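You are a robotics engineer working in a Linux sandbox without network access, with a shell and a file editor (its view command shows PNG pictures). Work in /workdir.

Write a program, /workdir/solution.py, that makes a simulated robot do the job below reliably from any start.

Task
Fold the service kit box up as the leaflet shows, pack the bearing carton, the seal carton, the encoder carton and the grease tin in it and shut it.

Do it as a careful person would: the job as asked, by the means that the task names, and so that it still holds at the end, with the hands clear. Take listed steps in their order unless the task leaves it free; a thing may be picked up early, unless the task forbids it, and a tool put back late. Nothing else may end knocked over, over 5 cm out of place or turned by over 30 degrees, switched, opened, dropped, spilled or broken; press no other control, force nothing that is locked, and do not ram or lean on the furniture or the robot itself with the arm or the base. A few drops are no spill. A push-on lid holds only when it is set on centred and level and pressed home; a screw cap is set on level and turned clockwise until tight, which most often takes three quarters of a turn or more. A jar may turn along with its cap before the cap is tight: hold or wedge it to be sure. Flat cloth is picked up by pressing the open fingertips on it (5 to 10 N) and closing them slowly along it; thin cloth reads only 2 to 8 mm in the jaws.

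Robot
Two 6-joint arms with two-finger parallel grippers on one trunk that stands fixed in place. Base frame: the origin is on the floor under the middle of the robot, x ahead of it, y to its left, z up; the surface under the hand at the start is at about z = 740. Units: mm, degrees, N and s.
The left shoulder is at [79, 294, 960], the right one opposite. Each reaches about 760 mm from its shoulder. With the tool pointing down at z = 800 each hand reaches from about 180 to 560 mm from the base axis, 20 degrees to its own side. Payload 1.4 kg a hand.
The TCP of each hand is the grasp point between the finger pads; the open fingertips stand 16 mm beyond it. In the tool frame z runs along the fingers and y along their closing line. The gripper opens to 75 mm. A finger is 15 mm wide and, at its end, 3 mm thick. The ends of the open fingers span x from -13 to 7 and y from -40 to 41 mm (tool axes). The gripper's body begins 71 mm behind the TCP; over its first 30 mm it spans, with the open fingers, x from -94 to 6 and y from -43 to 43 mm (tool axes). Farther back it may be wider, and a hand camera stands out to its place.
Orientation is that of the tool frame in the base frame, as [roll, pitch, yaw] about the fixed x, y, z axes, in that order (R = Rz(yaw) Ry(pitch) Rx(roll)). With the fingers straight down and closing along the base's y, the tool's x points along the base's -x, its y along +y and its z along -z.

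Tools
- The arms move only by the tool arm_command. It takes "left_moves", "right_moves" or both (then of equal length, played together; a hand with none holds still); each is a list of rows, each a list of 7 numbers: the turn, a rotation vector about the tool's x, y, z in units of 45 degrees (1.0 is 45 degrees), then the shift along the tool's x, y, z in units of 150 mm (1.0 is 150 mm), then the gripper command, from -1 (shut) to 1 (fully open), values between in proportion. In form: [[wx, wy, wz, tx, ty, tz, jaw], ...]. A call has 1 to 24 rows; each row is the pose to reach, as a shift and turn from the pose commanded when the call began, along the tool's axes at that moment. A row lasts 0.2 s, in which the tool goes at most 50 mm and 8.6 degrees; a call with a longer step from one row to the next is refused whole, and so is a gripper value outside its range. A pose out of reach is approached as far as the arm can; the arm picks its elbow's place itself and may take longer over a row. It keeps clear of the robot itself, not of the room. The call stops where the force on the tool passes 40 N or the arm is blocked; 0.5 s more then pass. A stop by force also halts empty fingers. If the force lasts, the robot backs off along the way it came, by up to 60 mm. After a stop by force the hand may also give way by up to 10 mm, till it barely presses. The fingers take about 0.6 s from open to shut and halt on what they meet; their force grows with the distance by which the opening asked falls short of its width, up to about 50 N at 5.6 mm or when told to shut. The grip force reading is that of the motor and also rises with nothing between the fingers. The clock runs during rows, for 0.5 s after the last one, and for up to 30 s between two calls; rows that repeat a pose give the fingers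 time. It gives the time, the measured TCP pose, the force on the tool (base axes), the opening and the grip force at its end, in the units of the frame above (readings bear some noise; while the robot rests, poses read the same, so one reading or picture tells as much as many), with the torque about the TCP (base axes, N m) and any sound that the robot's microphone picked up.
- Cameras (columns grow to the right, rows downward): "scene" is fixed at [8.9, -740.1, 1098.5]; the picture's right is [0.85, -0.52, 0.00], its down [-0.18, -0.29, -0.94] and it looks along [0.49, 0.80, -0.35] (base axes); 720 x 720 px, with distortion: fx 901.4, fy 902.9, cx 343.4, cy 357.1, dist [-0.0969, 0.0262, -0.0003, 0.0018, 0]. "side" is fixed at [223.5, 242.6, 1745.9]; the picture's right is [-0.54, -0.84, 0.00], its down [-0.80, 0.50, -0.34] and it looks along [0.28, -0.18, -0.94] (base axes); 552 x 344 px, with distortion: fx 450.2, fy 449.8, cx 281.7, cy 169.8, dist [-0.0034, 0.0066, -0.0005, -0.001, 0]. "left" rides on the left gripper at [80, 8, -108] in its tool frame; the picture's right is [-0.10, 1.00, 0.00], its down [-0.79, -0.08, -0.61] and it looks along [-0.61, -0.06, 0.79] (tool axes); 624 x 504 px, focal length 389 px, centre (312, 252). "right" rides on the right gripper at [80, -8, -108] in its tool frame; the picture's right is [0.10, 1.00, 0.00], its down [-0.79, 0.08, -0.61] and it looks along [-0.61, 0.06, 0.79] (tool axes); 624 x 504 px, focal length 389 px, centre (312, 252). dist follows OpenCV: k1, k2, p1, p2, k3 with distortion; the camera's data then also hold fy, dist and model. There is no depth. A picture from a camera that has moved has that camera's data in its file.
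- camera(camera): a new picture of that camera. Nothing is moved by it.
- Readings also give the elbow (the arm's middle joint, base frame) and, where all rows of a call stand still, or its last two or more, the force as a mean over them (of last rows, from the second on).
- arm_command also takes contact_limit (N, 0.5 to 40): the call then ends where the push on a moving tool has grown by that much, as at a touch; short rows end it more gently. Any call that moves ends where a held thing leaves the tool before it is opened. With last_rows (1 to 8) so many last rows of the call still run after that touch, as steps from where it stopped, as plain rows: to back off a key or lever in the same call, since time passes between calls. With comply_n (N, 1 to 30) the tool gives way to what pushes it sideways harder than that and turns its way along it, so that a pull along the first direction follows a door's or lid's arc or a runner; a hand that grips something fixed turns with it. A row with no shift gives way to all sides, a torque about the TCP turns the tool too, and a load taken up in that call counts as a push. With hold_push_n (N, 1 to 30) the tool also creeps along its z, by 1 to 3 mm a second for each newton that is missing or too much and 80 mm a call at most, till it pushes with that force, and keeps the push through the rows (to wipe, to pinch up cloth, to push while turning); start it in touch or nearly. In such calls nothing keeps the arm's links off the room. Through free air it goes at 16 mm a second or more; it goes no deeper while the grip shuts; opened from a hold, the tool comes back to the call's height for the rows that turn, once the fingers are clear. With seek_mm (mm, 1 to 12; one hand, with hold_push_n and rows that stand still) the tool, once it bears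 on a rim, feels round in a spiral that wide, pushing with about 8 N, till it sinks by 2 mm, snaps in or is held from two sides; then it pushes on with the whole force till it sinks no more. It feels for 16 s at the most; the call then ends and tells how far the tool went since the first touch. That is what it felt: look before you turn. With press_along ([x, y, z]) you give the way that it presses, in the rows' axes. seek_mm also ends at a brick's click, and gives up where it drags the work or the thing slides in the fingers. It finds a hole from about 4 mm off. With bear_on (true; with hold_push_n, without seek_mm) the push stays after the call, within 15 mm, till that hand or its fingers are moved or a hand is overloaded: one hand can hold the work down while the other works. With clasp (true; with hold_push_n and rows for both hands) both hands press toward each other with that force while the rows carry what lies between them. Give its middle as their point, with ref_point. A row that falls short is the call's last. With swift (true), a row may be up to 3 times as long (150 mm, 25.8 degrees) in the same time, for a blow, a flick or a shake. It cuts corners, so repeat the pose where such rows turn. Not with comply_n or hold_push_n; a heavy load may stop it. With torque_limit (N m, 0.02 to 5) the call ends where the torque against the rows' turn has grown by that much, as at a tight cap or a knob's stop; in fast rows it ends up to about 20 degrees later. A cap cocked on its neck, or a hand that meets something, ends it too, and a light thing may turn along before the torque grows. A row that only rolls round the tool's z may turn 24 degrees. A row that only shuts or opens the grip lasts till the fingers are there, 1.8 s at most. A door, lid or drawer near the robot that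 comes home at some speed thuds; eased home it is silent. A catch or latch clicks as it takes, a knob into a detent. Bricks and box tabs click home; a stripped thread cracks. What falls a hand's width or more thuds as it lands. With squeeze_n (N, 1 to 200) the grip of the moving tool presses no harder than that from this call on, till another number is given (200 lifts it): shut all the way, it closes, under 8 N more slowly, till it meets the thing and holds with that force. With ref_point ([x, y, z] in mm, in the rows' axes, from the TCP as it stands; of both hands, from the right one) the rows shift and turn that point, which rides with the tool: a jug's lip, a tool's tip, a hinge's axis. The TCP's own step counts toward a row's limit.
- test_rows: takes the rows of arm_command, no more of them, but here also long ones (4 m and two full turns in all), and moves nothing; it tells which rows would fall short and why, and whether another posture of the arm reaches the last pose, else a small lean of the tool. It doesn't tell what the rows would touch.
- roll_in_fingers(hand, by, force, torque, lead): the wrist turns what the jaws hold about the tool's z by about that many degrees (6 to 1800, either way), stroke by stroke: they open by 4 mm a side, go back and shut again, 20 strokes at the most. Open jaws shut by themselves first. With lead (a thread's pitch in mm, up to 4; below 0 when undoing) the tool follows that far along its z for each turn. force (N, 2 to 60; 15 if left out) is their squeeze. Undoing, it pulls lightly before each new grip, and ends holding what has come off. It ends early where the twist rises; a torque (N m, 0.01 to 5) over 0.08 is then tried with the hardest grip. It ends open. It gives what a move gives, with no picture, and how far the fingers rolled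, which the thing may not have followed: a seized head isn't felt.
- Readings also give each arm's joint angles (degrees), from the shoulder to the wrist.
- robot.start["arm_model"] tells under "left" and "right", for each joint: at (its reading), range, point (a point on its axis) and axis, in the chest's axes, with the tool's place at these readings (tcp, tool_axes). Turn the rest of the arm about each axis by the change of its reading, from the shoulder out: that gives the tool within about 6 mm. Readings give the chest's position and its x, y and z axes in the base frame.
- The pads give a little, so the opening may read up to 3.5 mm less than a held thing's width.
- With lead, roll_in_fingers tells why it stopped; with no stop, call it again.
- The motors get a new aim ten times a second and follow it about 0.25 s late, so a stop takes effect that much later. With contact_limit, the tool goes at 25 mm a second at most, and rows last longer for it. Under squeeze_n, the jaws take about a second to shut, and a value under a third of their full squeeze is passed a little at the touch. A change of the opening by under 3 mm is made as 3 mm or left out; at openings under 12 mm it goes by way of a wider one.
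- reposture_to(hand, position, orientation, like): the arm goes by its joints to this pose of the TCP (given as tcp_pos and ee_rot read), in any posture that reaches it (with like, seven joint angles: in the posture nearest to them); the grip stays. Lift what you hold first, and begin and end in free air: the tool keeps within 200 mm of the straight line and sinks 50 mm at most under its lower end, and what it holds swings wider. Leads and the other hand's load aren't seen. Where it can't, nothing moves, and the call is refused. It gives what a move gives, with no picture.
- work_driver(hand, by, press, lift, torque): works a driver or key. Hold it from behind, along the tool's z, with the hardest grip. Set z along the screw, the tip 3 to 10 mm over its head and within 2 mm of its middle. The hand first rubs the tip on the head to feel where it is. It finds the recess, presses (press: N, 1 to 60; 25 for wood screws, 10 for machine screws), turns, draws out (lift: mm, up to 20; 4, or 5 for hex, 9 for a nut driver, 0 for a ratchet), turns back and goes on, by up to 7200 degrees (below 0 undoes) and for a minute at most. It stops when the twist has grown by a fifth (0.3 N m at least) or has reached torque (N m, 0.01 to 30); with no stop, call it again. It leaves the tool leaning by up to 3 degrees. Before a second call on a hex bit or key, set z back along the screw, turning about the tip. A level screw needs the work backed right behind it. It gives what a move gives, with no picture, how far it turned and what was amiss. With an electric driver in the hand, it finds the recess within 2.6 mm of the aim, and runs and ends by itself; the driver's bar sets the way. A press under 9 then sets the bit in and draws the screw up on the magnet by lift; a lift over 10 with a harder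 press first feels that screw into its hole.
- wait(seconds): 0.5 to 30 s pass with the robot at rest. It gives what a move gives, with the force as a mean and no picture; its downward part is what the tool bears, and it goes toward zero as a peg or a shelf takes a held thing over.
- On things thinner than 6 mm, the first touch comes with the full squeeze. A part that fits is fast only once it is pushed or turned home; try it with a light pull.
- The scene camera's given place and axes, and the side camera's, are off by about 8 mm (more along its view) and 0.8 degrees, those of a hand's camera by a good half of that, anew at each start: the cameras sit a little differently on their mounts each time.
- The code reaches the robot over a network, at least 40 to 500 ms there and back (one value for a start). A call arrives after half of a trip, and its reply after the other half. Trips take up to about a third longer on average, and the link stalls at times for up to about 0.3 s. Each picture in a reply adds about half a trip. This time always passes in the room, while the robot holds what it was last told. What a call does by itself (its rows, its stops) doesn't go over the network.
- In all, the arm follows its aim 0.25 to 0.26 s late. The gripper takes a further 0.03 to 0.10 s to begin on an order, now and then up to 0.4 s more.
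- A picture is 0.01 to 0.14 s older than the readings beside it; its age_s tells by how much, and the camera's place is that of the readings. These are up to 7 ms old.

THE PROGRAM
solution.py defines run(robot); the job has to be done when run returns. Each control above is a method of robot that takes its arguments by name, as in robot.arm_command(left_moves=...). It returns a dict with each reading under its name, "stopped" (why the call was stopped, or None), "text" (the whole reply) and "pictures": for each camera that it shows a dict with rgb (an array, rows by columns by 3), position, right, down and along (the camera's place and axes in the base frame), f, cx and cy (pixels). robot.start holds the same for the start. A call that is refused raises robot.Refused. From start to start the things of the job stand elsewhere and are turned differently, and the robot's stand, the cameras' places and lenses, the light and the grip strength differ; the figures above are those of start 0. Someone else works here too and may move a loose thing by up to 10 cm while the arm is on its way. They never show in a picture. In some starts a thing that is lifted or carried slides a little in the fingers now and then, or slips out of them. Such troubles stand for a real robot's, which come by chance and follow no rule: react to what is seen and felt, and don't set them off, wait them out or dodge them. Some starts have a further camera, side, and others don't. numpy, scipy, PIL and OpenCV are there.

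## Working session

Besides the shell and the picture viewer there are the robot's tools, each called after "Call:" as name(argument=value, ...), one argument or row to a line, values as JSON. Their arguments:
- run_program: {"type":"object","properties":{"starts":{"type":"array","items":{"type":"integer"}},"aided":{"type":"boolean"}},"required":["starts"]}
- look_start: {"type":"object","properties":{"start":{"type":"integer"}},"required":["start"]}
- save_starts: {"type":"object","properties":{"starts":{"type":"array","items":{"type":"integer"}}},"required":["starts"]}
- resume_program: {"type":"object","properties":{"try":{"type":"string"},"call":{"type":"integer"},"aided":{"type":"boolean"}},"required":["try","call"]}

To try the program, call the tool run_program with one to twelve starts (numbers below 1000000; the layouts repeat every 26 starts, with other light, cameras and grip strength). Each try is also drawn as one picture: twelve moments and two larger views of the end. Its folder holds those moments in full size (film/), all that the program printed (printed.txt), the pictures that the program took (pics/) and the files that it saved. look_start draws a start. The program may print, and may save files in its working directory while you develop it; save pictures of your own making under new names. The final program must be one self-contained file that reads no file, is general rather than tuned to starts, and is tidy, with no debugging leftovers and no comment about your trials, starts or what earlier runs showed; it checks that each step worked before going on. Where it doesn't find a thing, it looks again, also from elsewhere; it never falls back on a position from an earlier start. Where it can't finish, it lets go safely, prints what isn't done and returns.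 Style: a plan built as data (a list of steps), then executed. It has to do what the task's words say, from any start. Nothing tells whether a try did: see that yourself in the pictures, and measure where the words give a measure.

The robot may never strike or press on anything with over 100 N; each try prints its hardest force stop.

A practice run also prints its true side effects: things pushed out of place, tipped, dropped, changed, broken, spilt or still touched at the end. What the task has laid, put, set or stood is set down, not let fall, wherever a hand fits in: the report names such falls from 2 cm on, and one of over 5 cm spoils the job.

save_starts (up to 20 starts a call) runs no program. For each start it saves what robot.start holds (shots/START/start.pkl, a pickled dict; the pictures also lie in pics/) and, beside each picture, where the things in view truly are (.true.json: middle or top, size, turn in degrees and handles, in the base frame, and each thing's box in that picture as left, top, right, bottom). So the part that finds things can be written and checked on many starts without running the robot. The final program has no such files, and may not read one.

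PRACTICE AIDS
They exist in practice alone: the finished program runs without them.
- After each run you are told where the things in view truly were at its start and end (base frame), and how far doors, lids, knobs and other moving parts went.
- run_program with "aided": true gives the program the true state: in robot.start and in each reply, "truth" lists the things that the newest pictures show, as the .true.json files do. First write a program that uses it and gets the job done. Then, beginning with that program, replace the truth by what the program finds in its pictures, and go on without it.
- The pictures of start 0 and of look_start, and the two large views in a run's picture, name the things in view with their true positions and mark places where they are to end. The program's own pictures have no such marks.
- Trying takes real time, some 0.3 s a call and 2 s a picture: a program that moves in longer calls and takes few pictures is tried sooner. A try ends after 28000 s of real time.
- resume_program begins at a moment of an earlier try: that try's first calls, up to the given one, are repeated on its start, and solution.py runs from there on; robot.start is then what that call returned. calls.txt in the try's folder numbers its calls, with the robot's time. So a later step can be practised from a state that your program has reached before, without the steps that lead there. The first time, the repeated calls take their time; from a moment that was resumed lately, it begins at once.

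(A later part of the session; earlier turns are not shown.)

```bash
cd /workdir/dev; cat p6_plan.py p7_job.py
```

```text
# ---------------------------------------------------------------- planning

@dataclass
class Block:
    """Something in the room that the arms keep clear of."""
    centre: np.ndarray
    axes: np.ndarray
    half: np.ndarray

    def gaps(self, points):
        beyond = np.maximum(np.abs((points - self.centre) @ self.axes) - self.half, 0)
        return np.sqrt((beyond * beyond).sum(-1))


def panel_blocks(box, without=()):
    blocks = []
    for name, (r, t) in list(box.frames().items())[1:]:
        low, high = PANELS[name].outline.min(0), PANELS[name].outline.max(0)
        if name not in without:
            blocks.append(Block(r @ (low + high) / 2 + t, r, (high - low + CARD * EZ) / 2))
    return blocks


@dataclass
class Way:
    """One way for a hand to do its part: the poses it passes, and how unwelcome the way is."""
    hand: str
    goals: list
    cost: float = 0.0
    detail: object = None
    balls: np.ndarray = None


def unease(gap, scale=8.0):
    """Small where there is room to spare, and prohibitive where there is none."""
    return np.exp(-np.maximum(gap, 0) / scale) * 3 + (gap < 0) * (10 - gap)


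PROHIBITIVE = 10.0
REST = {"left": vec(5, 8, 88, 80, 0, 0), "right": vec(-5, 8, 88, 80, 0, 0)}


def other(hand):
    return HANDS[1 - HANDS.index(hand)]


def self_unease(told):
    return unease(trunk_gap(told) - 6) + unease(ball_gaps(told, told, HAND, UPPER) - 10)


def room_unease(points, blocks, part=BEYOND_TIPS):
    points, radii = points[..., part, :], BULK[part]
    gaps = points[..., 2] - TABLE
    for block in blocks:
        gaps = np.minimum(gaps, block.gaps(points))
    return unease((gaps - radii).min(-1) - 2, 5.0)


def off_table(goals, edge):
    """Whether a fingertip that is to bear on the table is beyond its edge."""
    tips = [goals.tcp + TIP * goals.axes[..., 2] + (side * goals.jaw)[..., None] * goals.axes[..., 1] for side in (-0.5, 0.5)]
    return np.any([(tip[..., 2] < TABLE + 6) & (tip[..., 0] < edge + 7) for tip in tips], (0, -1))


def strain(arm, goals):
    """How near the joints come to their ends, the arm to being blocked and the wrist to giving way, over a row of goals."""
    slack, turns, give = arm.demands(goals)
    room = np.minimum(joint_room(slack + turns), joint_room(slack)).min(-1)
    overload = np.maximum(np.radians(np.abs(turns)) * JOINT_STIFFNESS - WRIST_TORQUE, 0)[..., 3:].max((-1, -2))
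    return unease(room - 3, 6.0) + unease(1.22 * MOST_GIVE - give.max(-1), 20.0) + overload, slack + turns


def stacked(ways):
    return Goal.stack([Goal.stack(w.goals) for w in ways])


def rank(body, ways, blocks, edge, most=300):
    """The ways that are in reach and clear of everything, the best first."""
    ranked = []
    for hand in HANDS:
        own = [w for w in ways if w.hand == hand]
        if not own:
            continue
        goals = stacked(own)
        cost, told = strain(body.arms[hand], goals)
        cost += [w.cost for w in own] + PROHIBITIVE * off_table(goals, edge)
        keep = np.array([k for k in np.argsort(cost)[:2 * most] if cost[k] < PROHIBITIVE], int)
        if len(keep):
            points = [balls(hand, q[keep], goals.jaw[keep]) for q in (told, inverse(hand, goals.tcp, goals.axes))]
            cost = cost[keep] + self_unease(points[0]).max(1) + room_unease(points[1], blocks).max(1)
            ranked += [replace(own[k], cost=c, balls=np.concatenate([p, q]))
                       for k, c, p, q in zip(keep, cost, *points) if c < PROHIBITIVE]
    return sorted(ranked, key=lambda w: w.cost)[:most]


def strain_elsewhere(arm, ways, box, places, edge):
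    """The least strain on an arm if the box, and its ways with it, lay at each of the places (x, y, yaw)."""
    own = [w for w in ways if w.hand == arm.name]
    own = own[::len(own) // 60 | 1]
    goals, costs = stacked(own), []
    for part in np.array_split(places, len(places) // 60 + 1):
        turn = rot(EZ, part[:, 2] - box.yaw)[:, None, None]
        point = apply(turn, goals.point - vec(*box.centre, 0)) + (part * (1, 1, 0))[:, None, None]
        moved = Goal(point, turn @ goals.axes, goals.jaw, goals.offset, apply(turn, goals.force), apply(turn, goals.moment))
        costs.append((strain(arm, moved)[0] + [w.cost for w in own] + PROHIBITIVE * off_table(moved, edge)).min(1))
    return np.concatenate(costs)


def best_pair(workers, helpers, extra):
    """The two ways, one for each hand, that go together best."""
    best, lowest = None, np.inf
    for worker in workers:
        costs = np.array([worker.cost + w.cost + extra(worker, w) if w.hand != worker.hand else np.inf for w in helpers])
        able = np.nonzero(costs < min(lowest, PROHIBITIVE))[0]
        if len(able):
            theirs = np.array([helpers[k].balls for k in able])
            gaps = np.min([ball_gaps(own, theirs, OUTERMOST, OUTERMOST) for own in worker.balls], (0, 2))
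            costs = costs[able] + unease(gaps - 10, 12.0)
            if costs.min() < min(lowest, PROHIBITIVE):
                helper, lowest = helpers[able[costs.argmin()]], costs.min()
                best = replace(worker, cost=lowest - helper.cost), helper
    if best is None:
        raise Trouble("the two hands do not both get there")
    return best


def route(body, hand, end, jaw, blocks):
    """Joint angles to pass on a clear way to `end`, or None."""
    arm, idle = body.arms[hand], body.arms[other(hand)]
    start, chance = inverse(hand, *arm.commanded), np.random.default_rng(0)
    still = balls(idle.name, np.array([idle.q, inverse(idle.name, *idle.commanded)]), vec(idle.jaw, idle.jaw))

    def trouble(q):
        told, true = balls(hand, q, jaw), balls(hand, q + arm.error[:6], jaw) + arm.error[6:9]
        crowding = unease(ball_gaps(told[..., None, :, :], still, OUTERMOST, OUTERMOST).min(-1) - 12)
        return self_unease(told) + crowding + room_unease(true, blocks, np.s_[:])

    def excess(q):
        """Only near its ends may the way be as tight as they are."""
        allowed = 1.5
        for tight, pose in zip(trouble(np.array([start, end])), (start, end)):
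            near = np.linalg.norm(forward(hand, q)[0] - forward(hand, pose)[0], axis=-1) < 25
            allowed = np.maximum(allowed, (tight + 0.5) * near)
        return trouble(q) - allowed

    raised = lambda q, by: q + by * vec(0, -1, 0.1, 0.9, 0, 0)
    tries = [[(start, end)], [(raised(start, a), raised(end, b)) for a, b in product((6, 12, 20, 30), repeat=2)]]
    for spread in (8, 12, 25, 40):
        tries.append([tuple(raised(q, 14) + chance.normal(0, spread, 6) * (0.7, 0.5, 0.6, 0.8, 0.7, 1) for q in (start, end))
                      for _ in range(30)])
    for vias in tries:
        corners = np.clip([(start, *via, end) for via in vias], JOINT_LOW + 1, JOINT_HIGH - 1)
        worst = excess(np.linspace(corners[:, :-1], corners[:, 1:], 12, axis=2)).max((1, 2))
        length = np.abs(np.diff(corners, axis=1)).max(2).sum(1)
        for k in np.argsort(worst + length / 60):
            if worst[k] <= 0 and excess(np.linspace(corners[k, :-1], corners[k, 1:], 60, axis=1)).max() <= 0.3:
                return [q for q, before in zip(corners[k, 1:], corners[k]) if np.abs(q - before).max() > 0.1] or [end]
    return None


# ----------------------------------------------------------------- the job

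LEVEL = vec(1, 1, 0)
ATTEMPTS = 12  # at one step
SETBACKS = 6  # attempts in a row that gain nothing
LOST = 0.25  # the misfit above which the box is searched for
# Where the left hand looks round from: its place, its camera's side, its lean and its roll. The right hand mirrors it.
SURVEY = (((390, 150, 990), 180, 20, 0), ((330, 280, 990), 235, 15, 0), ((330, 240, 900), 120, 5, -15), ((400, 130, 880), 190, 12, -25))


class Job:
    """The robot, what it believes about the room, and the moves that all steps share."""

    def __init__(self, robot):
        self.body = Body(robot)
        self.arms = self.body.arms
        self.belief = Belief(self.body)
        self.fixed = [name for name in robot.start["pictures"] if name not in HANDS]
        self.things, self.held, self.edge = {}, {}, 0.0
        self.whim, self.chance = 0.0, np.random.default_rng(0)

    @property
    def box(self):
        return self.belief.box

    def look(self, *cameras, folds=None, moved=2.0):
        """See where the box is, which may have moved a little, and how far the creases named in `folds` are folded.
        If the pictures speak against the result, the fixed cameras are asked too, and then the box is searched for."""
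        belief, folds = self.belief, folds or {}
        views = [belief.view(name) for name in dict.fromkeys(cameras + ("scene",) * bool(folds))]
        before = belief.x.copy(), belief.cov.copy()
        if belief.follow(views, folds, moved) < LOST:
            return views
        views += [belief.view(name) for name in self.fixed if name not in [view.name for view in views]]
        for searching, span, turn in (([], 0, 0), ([v for v in views if v.name in self.fixed], 140, 40), (views, 400, 80)):
            belief.x, belief.cov = before[0].copy(), before[1].copy()
            if searching:
                belief.search(searching, [self.box], span, turn)
            if belief.follow(views, folds, 5) < LOST:
                return views
        belief.x, belief.cov = before
        belief.refresh(views)
        raise Trouble("the box does not look as it should")

    def look_round(self):
        """Pictures from such of the survey's places as are free."""
        for (place, facing, lean, roll), (hand, s) in product(SURVEY, zip(HANDS, (1, -1))):
            goal = Goal(vec(*place) * (1, s, 1), tool_axes(s * facing, lean, s * roll), OPEN, np.zeros(3))
            if rank(self.body, [Way(hand, [goal])], self.blocks(), self.edge) and self.go(hand, self.arms[hand].joints_for(goal), OPEN):
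                view = self.belief.view(hand)
                self.belief.fit(view, (40, 24, 16, 10, 6, 4, 3))
                self.belief.refresh([view])
                yield view

    def overlook(self, point):
        """Take a hand to where its camera has a place in full view. Returns the hands that got there."""
        ways = [Way(hand, [Goal(point, tool_axes(facing, lean), OPEN, vec(-25, 0, far))], abs(lean - 10) / 30 + (220 - far) / 80)
                for hand, facing, lean, far in product(HANDS, range(0, 360, 30), (-10, 10, 30), (220, 160))]
        for way in rank(self.body, ways, self.blocks(), self.edge)[:3]:
            if self.go(way.hand, self.arms[way.hand].joints_for(way.goals[0]), OPEN):
                return [way.hand]
        return []

    def review(self, creases):
        """See with all cameras where the box lies and what became of its creases."""
        middle = np.mean([self.box.on(name, *PANELS[name].outline.mean(0)) for name in named(creases) or ["floor"]], 0)
        views = self.look(*self.fixed, *self.overlook(middle), folds=creases, moved=8)
        self.belief.recheck(views, [name for name in PANELS if name not in (*named(creases), *self.belief.fast)])

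    def survey(self):
        """Find the blank, learn from it how far the arms and cameras are off, and find what else is on the table."""
        belief, blanks = self.belief, [Box(vec(430, 0), yaw) for yaw in (0, 180)]
        views = [belief.view(name, picture) for name, picture in self.body.robot.start["pictures"].items()]
        belief.search(views, blanks, 260, 88)
        views += self.look_round()
        belief.refresh(views)
        if belief.misfit(views) > LOST and belief.search(views, blanks, 260, 88) > LOST:
            raise Trouble("the blank is not found")
        self.edge = table_edge(views)
        self.things["leaflet"] = find_leaflet(views, self.edge)
        for name in SIZES:
            self.spot(name, views)
        return views

    def spot(self, name, views, near=WORK_MIDDLE, span=640):
        """Note where pictures show a thing. False if they don't."""
        thing = find_thing(views, name, near, span, TABLE)
        if thing and self.box.holds(thing.centre):
            thing = find_thing(views, name, thing.centre, 12, TABLE + CARD)
        if thing:
            self.things[name] = thing
        return bool(thing)

    def find(self, name):
        """Find a thing anew: from where the cameras are, and else from the survey's places."""
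        if not self.spot(name, [self.belief.view(camera) for camera in (*self.fixed, *HANDS)]):
            if not any(self.spot(name, [view]) for view in self.look_round()):
                raise Trouble("it is not found")

    def blocks(self, without=(), box=None):
        things = [block for name, block in self.things.items() if name not in without]
        return panel_blocks(box or self.box, without) + things

    def plan(self, ways, box, without=()):
        """The feasible ways, the best first. After several failures chance has a say, so that another one is tried."""
        ways = [replace(w, cost=w.cost + self.whim * self.chance.random()) for w in ways]
        ways = rank(self.body, ways, self.blocks(without, box), self.edge)
        if not ways:
            raise Trouble("it is out of reach")
        return ways

    def go(self, hand, end, jaw):
        """The jaws close before the way, or open after it."""
        arm, held = self.arms[hand], self.held.get(hand)
        blocks, narrow = [replace(b, half=b.half + 22 * bool(held)) for b in self.blocks([held])], min(jaw, arm.jaw)
        way = route(self.body, hand, end, arm.width if held else narrow, blocks)
        if way is None:
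            return False
        stops = [(inverse(hand, *arm.commanded), narrow)] * int(narrow < arm.jaw) + [(q, narrow) for q in way]
        if not self.body.play({hand: stops + [(end, jaw)] * int(narrow < jaw)}, carrying=bool(held)):
            raise Trouble(f"the {hand} arm was stopped on its way")
        arm.settle()
        return True

    def rest(self, hand):
        arm = self.arms[hand]
        if np.abs(inverse(hand, *arm.commanded) - REST[hand]).max() > 1:
            if not self.go(hand, REST[hand], arm.jaw if self.held.get(hand) else OPEN):
                raise Trouble(f"the {hand} arm has no clear way back")

    def travel(self, hand, goal):
        """Through free air to a goal."""
        end = self.arms[hand].joints_for(goal)
        if not self.go(hand, end, goal.jaw):
            self.rest(hand)
            if not self.go(hand, end, goal.jaw):
                raise Trouble(f"the {hand} arm has no clear way there")
        self.arms[hand].goal = goal

    def make_room(self, way):
        """Take the other arm back if it stands near where this one is to work."""
        idle = self.arms[other(way.hand)]
        if ball_gaps(way.balls, balls(idle.name, idle.q, idle.jaw)).min() < 70:
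            self.rest(idle.name)

    def approach(self, way):
        """Go to where a way begins, and see whether the box still lies as it did."""
        before = self.box
        self.travel(way.hand, way.goals[0])
        self.look(way.hand)
        if before.distance(self.box) > 25:
            raise Trouble("the box is not where it was")

    def move(self, hand, *goals, **options):
        self.follow({hand: goals}, **options)

    def follow(self, paths, **options):
        if not self.body.follow(paths, **options):
            raise Trouble(self.body.reply["stopped"] or "a pose was out of reach")

    def land(self, hand, touching, pressing):
        """Come down gently on something hard."""
        self.move(hand, touching.shifted(6 * EZ), step=15)
        self.move(hand, touching, touching.toward(pressing, 0.4), step=5)
        self.move(hand, pressing, step=12)

    def miss(self, hand, goal):
        return goal.point - self.arms[hand].at(goal.offset)

    def aim(self, hand, goal, within=1.2):
        """Go to a goal and take out what the joints' friction leaves. Returns that correction."""
        arm, told = self.arms[hand], goal
        self.move(hand, goal, step=20)
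        for _ in range(2):
            miss = self.miss(hand, goal)
            if np.linalg.norm(miss) < within:
                break
            if np.linalg.norm(miss) > 35:
                raise Trouble(f"the {hand} hand does not get to its place")
            told = told.shifted(0.8 * miss, axes=turned_by(0.6 * turn_of(goal.axes @ arm.pose()[1].T)) @ told.axes)
            self.move(hand, told)
        return told.point - goal.point

    def track(self, goals, shifts, gain=0.6, **options):
        """Go to one goal a hand. `shifts` gathers what the hands named in it fall short by."""
        self.follow({h: [g.shifted(shifts.get(h, 0))] for h, g in goals.items()}, **options)
        for h in shifts.keys() & goals.keys():
            shift = shifts[h] + gain * self.miss(h, goals[h])
            shifts[h] = shift * 25 / max(np.linalg.norm(shift), 25)

    def let_go(self):
        """Set down what is held, ease off, open and take both hands back."""
        for hand, arm in self.arms.items():
            arm.commanded = (arm.read_tcp, arm.read_axes)
            arm.settle()
            if self.held.pop(hand, None) and arm.width > 20:
                self.body.move(hand, arm.goal.shifted((TABLE - arm.at()[2]) * EZ), step=10, contact_limit=12)
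            eased, rise = replace(arm.goal, jaw=min(arm.width + 40, OPEN)), np.clip(TABLE + 150 - arm.at()[2], 0, 90)
            back = eased.shifted(-0.5 * rise * eased.axes[:, 2])
            self.body.move(hand, eased, eased, back, back.shifted(0.6 * rise * EZ))
        for hand in HANDS + HANDS:
            with suppress(Trouble):
                self.go(hand, REST[hand], OPEN)


@dataclass
class Step:
    """A line of the plan. It offers ways for a working hand and for a helping one, does its work by the
    best of them, and is done when its panel stays folded by `least` degrees. It aims at `angle`."""
    name: str
    angle: float = 0.0
    least: float = 0.0
    tries = setbacks = 0
    optional = False  # whether the job may go on without it
    comfort = 4.5  # the cost of its ways above which a better place for the box is sought

    def __str__(self):
        return f"{type(self).__name__.lower()} {self.name}"

    def progress(self, job):
        return job.box.angles[self.name]

    def done(self, job):
        """Each try gains less than the one before, so it has to reach a little less."""
        return self.progress(job) > self.least - self.tries

    def spoilt(self, job):
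        """Whether its work has come undone again while it can still be made good."""
        return self.progress(job) < min(self.least - 8, 55) and job.box.angles["back"] < 8

    def hopeful(self):
        return self.tries < ATTEMPTS and self.setbacks < (3 if self.optional else SETBACKS)

    def outcome(self, box):
        return box.folded({self.name: max(self.angle, box.angles[self.name])})

    def touched(self):
        return family(self.name)

    def creases(self):
        """The creases that it bends, and the angles between which they may come to rest."""
        return {self.name: (-5, 110)}

    def prepare(self, job):
        pass

    def helpers(self, job, box):
        return []

    def mismatch(self, worker, helper):
        return 0.0

    def choose(self, job, box):
        workers, helpers = job.plan(self.workers(job, box), box, self.touched()), self.helpers(job, box)
        if not helpers:
            return workers[:1]
        return best_pair(workers[:30], self.rank_helpers(job, helpers, box), self.mismatch)

    def rank_helpers(self, job, ways, box):
        return job.plan(ways, box)


class Crease:
    """A place on a crease, and the hand's stance over it: jaws across the crease."""

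    def __init__(self, box, name, along, camera=1, lean=0.0):
        panel = PANELS[name]
        r, t = box.frames()[panel.parent]
        self.name, self.stance, self.camera, self.lean = name, (along, camera, lean), camera, lean
        self.point = r @ (panel.pivot + along * np.abs(panel.axis)) + t
        self.axis, self.up = r @ panel.axis, r[:, 2]
        self.out = np.cross(self.up, self.axis)
        self.upright = np.column_stack([camera * self.axis, -camera * self.out, -self.up]) @ rot(EY, -lean)

    def on(self, box):
        return Crease(box, self.name, *self.stance)

    def ray(self, angle):
        return self.out * cosd(angle) + self.up * sind(angle)

    def axes(self, roll):
        """The hand's body rolls toward the inside of the fold."""
        return rot(self.axis, roll) @ self.upright

    def inner_tip(self, width):
        return tip_point(self.lean, self.camera * width / 2)

    def outer_tip(self, width):
        return tip_point(self.lean, -self.camera * width / 2)


def stances(box, name, places, leans=(-25, -10, 0, 15, 30, 42)):
    for along, camera, lean in product(places, (1, -1), leans):
        crease = Crease(box, name, along, camera, lean)
        for hand in HANDS:
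            yield hand, crease, 0.4 * abs(lean - 10) / 30


def crease_moment(name, angle):
    """N mm that it takes to fold a crease this far."""
    length = np.ptp(PANELS[name].outline @ PANELS[name].axis)
    stiffness = 0.025 if name == "top" else 0.04 if PANELS[name].axis[0] else 0.092
    return length * min(stiffness * min(angle, 0.38 * angle + 10.5), 2.0)


SPRING_BACK = 0.65  # the share of a fold beyond its elastic part that stays


def overfold(rest):
    """How far a crease has to go for it to spring back to `rest`."""
    return rest / SPRING_BACK + 17


# ----------------------------------------------------------- holding the box

def tip_point(lean, across=0.0):
    """The corner of the fingertips that touches first."""
    return vec(np.interp(lean, (-5, 5), (-5, 6)), across, TIP)


def pin_ways(box, spots, push=np.zeros(3)):
    """Ways to press the open fingertips on card that lies flat. A spot is u, v and the force."""
    ways, spots = [], [spot for spot in spots if abs(box.first_hit(box.at(*spot[:2], 100), -EZ) - 100) < 5]
    for facing, lean in product(range(0, 360, 24), (-20, 0, 18, 32, 43)):
        axes = tool_axes(box.yaw + facing, lean)
        for (u, v, weight), hand in product(spots, HANDS):
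            down = Goal(box.at(u, v), axes, OPEN, tip_point(lean), -weight * EZ)
            ways.append(Way(hand, [down.slack().shifted(75 * EZ), bracing(down, push), down], abs(lean - 10) / 100, (u, v)))
    return ways


def pin(job, way):
    job.approach(way)
    down = replace(way.goals[-1], point=job.box.at(*way.detail))
    job.move(way.hand, down.slack().shifted(8 * EZ), down.slack(), down, step=20)
    if abs(job.miss(way.hand, down)[2]) > 12:
        raise Trouble("the holding hand did not land on the card")
    return down


def unpin(job, hand, down):
    job.move(hand, down.slack(), down.slack().shifted(75 * EZ), step=40)


def bracing(down, force):
    """The holding hand's goal while the other one pushes on the box with `force`."""
    return replace(down, force=down.force - 0.7 * force * LEVEL)


def braced(job, hand, path, shift, down, **options):
    """One hand works while the other one holds against it. Returns how far the first falls short."""
    job.follow({hand: [g.shifted(shift) for g in path], other(hand): [bracing(down, g.force) for g in path]}, **options)
    return job.miss(hand, path[-1])


UPRIGHT, ASTRIDE = 12.0, 44.0


def wall_grip(crease, box, jaw, beyond=0.0):
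    """Fingers on both faces of a standing wall. They hold it up to `beyond` degrees nearer to upright."""
    crease, angle = crease.on(box), min(box.angles[crease.name] + beyond, 90)
    return Goal(crease.point + 24 * crease.ray(angle), crease.axes(angle - 90), jaw)


def drawn_back(goal, by, jaw=36):
    return goal.shifted(-by * goal.axes[:, 2], jaw=jaw)


def hold_ways(box, places):
    ways = []
    for name in places:
        for hand, crease, cost in stances(box, name, places[name]):
            grip = wall_grip(crease, box, ASTRIDE, UPRIGHT)
            ways.append(Way(hand, [drawn_back(grip, 60, ASTRIDE), grip], cost, crease))
    return ways


def hold(job, way):
    """Take the box by a wall. Returns the hand's goal."""
    job.approach(way)
    grip = wall_grip(way.detail, job.box, ASTRIDE, UPRIGHT)
    grip = grip.shifted(job.aim(way.hand, drawn_back(grip, 40, ASTRIDE)))
    job.move(way.hand, grip, step=20)
    if job.miss(way.hand, grip)[2] < -10:
        raise Trouble("the fingers did not get astride the wall")
    job.move(way.hand, replace(grip, jaw=0), hold=3, squeeze_n=35)
    return replace(grip, jaw=0)


def release(job, hand, grip):
    job.move(hand, grip.slack(), *(drawn_back(grip.slack(), by, ASTRIDE) for by in (0, 0, 60)))
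```

```bash
cd /workdir/dev; cat p7a_slide.py p7b_fold.py
```

```text
# --------------------------------------------------------- sliding the box

def carried(goal, box, there):
    """A goal that has moved with the box."""
    turn = rot(EZ, there.yaw - box.yaw)
    return replace(goal, point=there.at(0, 0) + turn @ (goal.point - box.at(0, 0)), axes=turn @ goal.axes)


HANDLES = {"side+": (-35, 0, 35), "side-": (-35, 0, 35), "wing+": (225,), "wing-": (225,), "flap": (0,)}


def slide(job, goal):
    """Take the box by a panel that stands up, and slide it to a place or a part of the way."""
    box = job.box
    walls = {n: places for n, places in HANDLES.items() if box.angles[n] > 55 and ("side" in n or box.angles["back"] < 5)}
    grips = job.plan(hold_ways(box, walls), box, walls) if walls else []
    for share in (1, 0.6, 0.3):
        there = box.toward(goal, share)
        later = lambda w: [carried(g, box, b) for g in w.goals for b in (box.toward(there, 0.5), there)]
        ways = [replace(w, goals=w.goals + later(w), cost=w.cost + 2 * ("side" not in w.detail.name)) for w in grips]
        ways = rank(job.body, ways, list(job.things.values()), job.edge)
        if ways:
            break
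    else:
        raise Trouble("the box cannot be slid")
    way, hand = ways[0], ways[0].hand
    job.note("slide", hand, way.detail.name, way.detail.stance, "%.1f" % way.cost)
    job.rest(other(hand))
    hold(job, way)
    end = wall_grip(way.detail, there, 0, UPRIGHT).shifted(-job.miss(hand, wall_grip(way.detail, job.box, 0, UPRIGHT)))
    job.move(hand, end, step=15, turn=3)
    release(job, hand, end.shifted(job.aim(hand, end, 2.5)))
    job.belief.expect_place(there, 10)
    job.look(hand, "scene")
    turn = rot(EZ, job.box.yaw - box.yaw)
    for thing in job.things.values():
        if box.holds(thing.centre):
            thing.centre, thing.axes = job.box.at(0, 0) + turn @ (thing.centre - box.at(0, 0)), turn @ thing.axes


def overhangs(box, edge):
    return min(box.centre[0] - 65, box.outline()[:, 0].mean() - 70) < edge


def crowding(job, box, there):
    """How unwelcome a place for the box is, for the table's edge and what stands in the way."""
    def overlaps(b):
        points = b.outline()
        gaps = [t.gaps(points * LEVEL + (TABLE + 2) * EZ).min() for t in job.things.values() if not box.holds(t.centre)]
        return np.array(gaps)

    fixed = np.array([name not in CELLS for name, t in job.things.items() if not box.holds(t.centre)])
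    least = np.min([overlaps(box.toward(there, share)) for share in (0.25, 0.5, 0.75, 1)], 0)
    struck = least < np.minimum(overlaps(box) - 1, np.where(fixed, 25, 8))
    return (struck * np.where(fixed, PROHIBITIVE, 3)).sum() + PROHIBITIVE * (overhangs(there, job.edge) or there.outline()[:, 0].min() < 175)


GOOD_ENOUGH = 4.5


def effort(job, step, box):
    """The chosen ways for a step, and their cost."""
    try:
        ways = step.choose(job, box)
    except Trouble:
        return 2 * PROHIBITIVE, None
    return sum(w.cost for w in ways), ways


def rough_effort(job, step, box, places):
    """A quick estimate of a step's cost with the box at each of the places."""
    workers, helpers = step.workers(job, box), step.helpers(job, box)
    costs = [strain_elsewhere(job.arms[h], workers, box, places, job.edge) for h in HANDS]
    if helpers:
        costs = [c + strain_elsewhere(job.arms[other(h)], helpers, box, places, job.edge) for c, h in zip(costs, HANDS)]
    return np.minimum(*costs)


def better_place(job, steps, present):
    """A place for the box that suits the next step, and if it can be those after it."""
    box = job.box
    if all(box.angles[name] < 55 for name in HANDLES):
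        return None
    places = np.array(list(product(range(330, 520, 25), range(-160, 161, 40), np.arange(-45, 46, 15) + 180 * round(box.yaw / 180))), float)
    boxes = [replace(box, centre=p[:2], yaw=p[2]) for p in places]
    extra = np.array([crowding(job, box, b) + box.distance(b) / 250 for b in boxes])
    keep = np.nonzero(extra < PROHIBITIVE)[0]
    rough, later = rough_effort(job, steps[0], box, places[keep]), steps[0].outcome(box)
    keep, rough = keep[rough < PROHIBITIVE], rough[rough < PROHIBITIVE]
    if not len(keep):
        return None
    for step in steps[1:4]:
        extra[keep] += 0.3 * np.minimum(rough_effort(job, step, later, places[keep]), 2 * GOOD_ENOUGH)
        later = step.outcome(later)
    best, lowest, tried = None, np.inf, []
    for k in keep[np.argsort(rough + extra[keep])]:
        if len(tried) >= (8 if best else 25):
            break
        if all(boxes[k].distance(b) > 45 for b in tried):
            tried.append(boxes[k])
            cost = effort(job, steps[0], boxes[k])[0]
            if cost < min(0.75 * present, PROHIBITIVE) and cost + extra[k] < lowest:
                best, lowest = boxes[k], cost + extra[k]
    return best


def arrange(job, steps, comfort):
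    """Ways for the first of the steps. The box is slid to a better place first if they are awkward."""
    cost, ways = effort(job, steps[0], job.box)
    cost += PROHIBITIVE * overhangs(job.box, job.edge - 25)
    for allowed in np.minimum(comfort + vec(0, 2, 4, 5), PROHIBITIVE):
        there = better_place(job, steps, cost) if cost > allowed else None
        if there is None:
            break
        job.note("awkward", steps[0], "%.1f" % cost, "to", there.centre, there.yaw)
        slide(job, there)
        cost, ways = effort(job, steps[0], job.box)
    if ways is None:
        raise Trouble("it is out of reach")
    job.note("==", steps[0], [(w.hand, getattr(w.detail, "stance", None) or [getattr(d, "stance", d) for d in w.detail or ()], round(float(w.cost), 1)) for w in ways])
    job.make_room(ways[-1])
    return ways


# ------------------------------------------------- the sides, wings and flap

STARTED = 30.0


def flap_of(name):
    """How far a panel's edge is from its crease, and the places along the crease where it can be worked."""
    return {"side": (WALL, (-55, -28, 0, 28, 55)), "wing": (43.8, (205, 228, 250)),
            "flap": (44.4, (-30, 0, 30)), "top": (57.6, (-16, 0, 16))}[name[:4]]


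def over_foot(crease, foot, height, roll=0.0):
    return Goal(foot + height * crease.up, crease.axes(roll), OPEN, crease.inner_tip(OPEN))


class Pinch(Step):
    """The inner finger stands on the parent panel. The outer one is squeezed to the panel's
    edge and takes it up as the hand rolls."""
    comfort = 3.5

    @staticmethod
    def path(crease, inside, begin, turn):
        """As the hand rolls, the inner finger slides to the crease."""
        length, path = flap_of(crease.name)[0], []
        below = min(length * sind(begin), 16)
        for angle in np.linspace(begin, begin + turn, 10):
            foot = crease.point - inside * np.interp(angle - begin, (10, 35), (1, 0.2)) * crease.out + CARD / 2 * crease.up
            span = crease.point + length * crease.ray(angle) - CARD / 2 * crease.ray(angle + 90) - foot
            width = math.sqrt(span @ span - below ** 2)
            roll = math.degrees(math.atan2(span @ crease.up, span @ crease.out) - math.atan2(below, width))
            lift = crease_moment(crease.name, angle - 0.7 * begin) / length * crease.ray(angle + 90)
            force = -24 * crease.up - np.interp(roll, (-2, 10), (2, 6)) * crease.out
            path.append(Goal(foot, crease.axes(roll), 0, crease.inner_tip(width), force, np.cross(span, lift) / 1000))
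        return [replace(path[0], moment=np.cross(12 * crease.out, path[0].force) / 1000)] + path[1:]

    def foothold(self, begin):
        """How far inside the crease the inner finger comes down."""
        length = flap_of(self.name)[0]
        return min(max(11 + begin / 3, 60 - length), OPEN - 9 - length * cosd(begin))

    def workers(self, job, box):
        (length, places), ways = flap_of(self.name), []
        for (hand, crease, cost), turn in product(stances(box, self.name, places), (52, 40)):
            path = [replace(g, jaw=length + 10) for g in self.path(crease, self.foothold(0), 10, turn)]
            goals = [over_foot(crease, path[0].point, h, -2.3) for h in (70, 0)] + path[:3] + path[-1:]
            ways.append(Way(hand, goals, cost + (52 - turn) / 20, (crease, turn)))
        return ways

    def act(self, job, way):
        job.approach(way)
        hand, arm, length, turn = way.hand, job.arms[way.hand], flap_of(self.name)[0], way.detail[1]
        begin, crease = max(job.box.angles[self.name], 0), way.detail[0].on(job.box)
        foot = self.path(crease, self.foothold(begin), begin, turn)[0].point
        shift = job.aim(hand, over_foot(crease, foot, 8 + length * sind(begin), -2.3)) * LEVEL
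        stand = over_foot(crease, foot + shift, 0, -2.3)
        both = replace(stand, force=-13 * crease.up, moment=np.cross(25 * crease.out, -13 * crease.up) / 1000)
        job.land(hand, stand, both)
        job.move(hand, replace(both, jaw=0, offset=crease.inner_tip(length + self.foothold(0) + 1), force=both.force - 2 * crease.out), hold=2, squeeze_n=5)
        job.note("touch", hand, crease)
        if arm.width > length * cosd(begin) + 3:
            path = self.path(crease, arm.width - length * cosd(begin), begin, turn)
            shift = (arm.at(crease.inner_tip(arm.width)) - path[0].point) * LEVEL
            job.move(hand, path[0].shifted(shift), step=12)
            for part in (path[:1], path[1:]):
                if not job.body.move(hand, *(g.shifted(shift) for g in part), turn=6, step=30, squeeze_n=18):
                    break
                job.note("roll", hand, crease)
        foot = arm.at(crease.inner_tip(arm.width))
        job.move(hand, replace(over_foot(crease, foot, 0, 15), force=-5 * crease.up), *(over_foot(crease, foot, h) for h in (8, 70)))
        job.look(hand, folds={self.name: (begin - 5, 80)})


@dataclass
class Fold(Step):
    """The inner finger stands on the parent panel. The jaws close on a panel that has been started, first on its
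    edge and then on its outer face, so that their opening sets its angle. It is taken as far as `end`."""
    end: float = 135.0
    comfort = 1.4

    def path(self, crease, inside, begin):
        length, foot, path = flap_of(crease.name)[0], crease.point - inside * crease.out + CARD / 2 * crease.up, []
        for angle in np.linspace(begin, self.end if inside > 40 else min(self.end, 135), 9):
            roll = np.interp(angle, (begin, max(begin + 35, 110), 150, 172), (0, 38, 38, 30))
            line, face = crease.ray(roll), crease.ray(angle - 90)
            width = ((crease.point - foot) @ face + CARD / 2) / (line @ face) + 1.5 * sind(roll)
            if angle - roll < 90:
                width = (crease.point + length * crease.ray(angle) + CARD / 2 * face - foot) @ line
            width, (weight, pull) = min(width, OPEN), (20, 2) if angle < 115 else (16, 5)
            path.append(Goal(foot, crease.axes(roll), width - 1.5, crease.inner_tip(width), -weight * crease.up - pull * crease.out))
        return path

    def reach_in(self, angle):
        """How far inside the crease the inner finger can stand while the outer one clears the panel's edge."""
        return min(OPEN - 8 - flap_of(self.name)[0] * cosd(angle), 48)

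    def workers(self, job, box):
        ways, begin = [], max(box.angles[self.name], 35)
        for hand, crease, cost in stances(box, self.name, flap_of(self.name)[1]):
            path = self.path(crease, self.reach_in(begin), begin)
            ways.append(Way(hand, [over_foot(crease, path[0].point, 70), path[0], path[3], path[5], path[-1]], cost, crease))
        return ways

    def act(self, job, way):
        job.approach(way)
        hand, begin, crease = way.hand, job.box.angles[self.name], way.detail.on(job.box)
        wide, foot = (self.path(crease, self.reach_in(angle), begin)[0].point for angle in (max(begin - 25, 0), begin))
        shift = job.aim(hand, over_foot(crease, wide, flap_of(self.name)[0] * sind(begin) + 8)) * LEVEL
        job.move(hand, over_foot(crease, wide + shift, 12), step=15)
        stand = over_foot(crease, foot + shift, 0)
        job.land(hand, stand, replace(stand, force=-10 * crease.up))
        landed = job.arms[hand].at(stand.offset)
        path = self.path(crease, (crease.point - landed) @ crease.out, begin)
        path, back = [g.shifted(crease.axis * ((landed - g.point) @ crease.axis)) for g in path], []
        job.note("stand", hand, crease)
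        for part in (path[:1], path[1:3], path[3:5], path[5:7], path[7:8], path[8:], path[8:]):
            if not job.body.move(hand, *part, step=20, turn=4, squeeze_n=30):
                break
            job.note("at w%.1f" % part[-1].jaw, hand, crease)
            back = [replace(part[0], force=0.75 * part[0].force)] + back[:2]
        job.move(hand, *back, replace(over_foot(crease, path[0].point, 0), force=-4 * crease.up),
                 *(over_foot(crease, path[0].point + 6 * crease.out, height) for height in (10, 75)))
        job.look(hand, folds={self.name: (begin - 5, 110)})


class Press(Step):
    """The shut fingers push a standing side far over, so that it stays upright. The other hand holds the box down."""

    def goal(self, crease, rest, angle):
        """From where its ears meet the flat walls, a side resists more and more."""
        moment = crease_moment(self.name, angle) * np.clip((angle - rest) / 55, 0, 1) + 22 * max(angle - 136, 0)
        lever, off, normal = np.interp(angle, (90, 130), (38, 43)), 4.5 + 14 * sind(max(100 - angle, 0)), crease.ray(angle + 90)
        return Goal(crease.point + lever * crease.ray(angle) - off * normal, crease.axes(-6), 0, tip_point(crease.lean), moment / lever * normal)

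    def done(self, job):
        """The rolled wall can pull the rest."""
        return job.box.angles[self.name] > self.least - 2 * self.tries

    def beside(self, crease, rest):
        return self.goal(crease, rest, rest).shifted(12 * crease.out)

    def creases(self):
        return {self.name: (60, 100), tuple(family(self.name)[1:]): (-35, 0)}

    def workers(self, job, box):
        ways, rest = [], box.angles[self.name]
        for hand, crease, cost in stances(box, self.name, flap_of(self.name)[1]):
            beside = self.beside(crease, rest)
            ways.append(Way(hand, [beside.shifted(45 * EZ), beside, *(self.goal(crease, rest, a) for a in (100, 130, 155))], cost, crease))
        return ways

    def helpers(self, job, box):
        inward = -Crease(box, self.name, 0).out
        far = np.sign(inward @ box.axes[:, 0])
        return pin_ways(box, [(far * u, v, 16) for u in (0, 45) for v in (-97, -40, 40, 110)], 8 * inward)

    def mismatch(self, worker, helper):
        return ((helper.detail[1] - worker.detail.stance[0]) / 90) ** 2

    def act(self, job, worker, helper):
        hand, down = worker.hand, pin(job, helper)
        job.approach(worker)
        rest, crease = job.box.angles[self.name], worker.detail.on(job.box)
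        end, beside = overfold(self.angle) + (rest > 76) * min(self.angle - rest, 6), self.beside(crease, rest)
        shift = job.aim(hand, beside)
        for angle in (*np.arange(rest + 10, end - 5, 12), end, end):
            shift = shift + 0.7 * np.clip(braced(job, hand, [self.goal(crease, rest, angle)], shift, down, step=15), -15, 15)
            job.note("%.0f" % angle, hand, crease)
        eased = self.goal(crease, rest, 115).slack()
        job.follow({hand: [self.goal(crease, rest, 130), eased, eased.shifted(45 * EZ)], helper.hand: [down]}, step=20)
        job.look(hand, folds=self.creases())
        unpin(job, helper.hand, down)


# ----------------------------------------------------------------- the ears

class Twist(Step):
    """Pinch an ear and twist it in, while the other hand holds the box down."""

    def goal(self, box, grip, angle, jaw):
        """The fingers come down along the crease and lie on both faces of the ear."""
        camera, lean = grip
        crease = Crease(box, self.name, 119 * np.sign(PANELS[self.name].outline[0, 0]))
        down, ray = -np.sign(crease.axis[2]) * crease.axis, crease.ray(angle)
        axes = np.column_stack([camera * ray, camera * np.cross(down, ray), down]) @ rot(EY, -lean)
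        return Goal(crease.point + 40 * ray, axes, jaw)

    def creases(self):
        return {self.name: (-15, 115), PANELS[self.name].parent: (70, 98)}

    def spoilt(self, job):
        return self.progress(job) < self.least - self.tries - 2 and job.box.angles["back"] < 8 and self.name not in job.belief.fast

    def sweep(self, box, ahead):
        """Where the twist begins and ends. The jaws may come down `ahead` of the ear, which their closing then turns."""
        rest = box.angles[self.name]
        return rest + ahead, overfold(self.angle) + (rest > 45) * min((self.angle - rest) / 2, 10)

    def workers(self, job, box):
        ways = []
        for ahead, camera, lean in product((0, 25)[:1 + (box.angles[self.name] < 45)], (1, -1), (-30, -15, 0, 15, 30)):
            begin, end = self.sweep(box, ahead)
            turns = (begin, 45 + ahead), (max(begin, 45), 3), (self.angle, 26), (110, 3), (end, 3)
            goals = [self.goal(box, (camera, lean), *turn) for turn in turns]
            goals = [goals[0].shifted(65 * EZ), *goals, goals[2].shifted(65 * EZ)]
            ways += [Way(hand, goals, ahead / 60 + abs(lean) / 60, ((camera, lean), ahead)) for hand in HANDS]
        return ways

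    def helpers(self, job, box):
        return pin_ways(box, [(u, v, 14) for u in (-45, 0, 45) for v in ((30, 110, 160) if "front" in self.name else (-30, -97, 230))])

    def mismatch(self, worker, helper):
        return np.linalg.norm(helper.goals[-1].point - worker.goals[3].point) / 300

    def act(self, job, worker, helper):
        hand, (grip, ahead), down = worker.hand, worker.detail, pin(job, helper)
        job.approach(worker)
        (begin, end), eased = self.sweep(job.box, ahead), self.angle + 18
        at = partial(self.goal, job.box, grip)
        astride = at(begin, 45 + ahead)
        shift = job.aim(hand, astride.shifted(34 * EZ))
        job.move(hand, astride.shifted(shift), step=15)
        job.move(hand, astride.shifted(shift, jaw=0), hold=3, squeeze_n=30)
        job.note("  pinched", job.arms[hand].width)
        job.move(hand, *[at(angle, 0) for angle in np.linspace(begin, end, int(end - begin) // 8 + 1)], turn=8.4, hold=12)
        job.note("  twisted", job.arms[hand].width, job.arms[hand].load.round(), job.spy.angles())
        job.move(hand, *[at(angle, 0) for angle in np.linspace(end, eased, 7)], turn=8.4)
        job.move(hand, at(eased, 26), at(eased, 26), at(self.angle, 26), at(self.angle, 26).shifted(65 * EZ))
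        job.look(hand, folds=self.creases())
        unpin(job, helper.hand, down)
```

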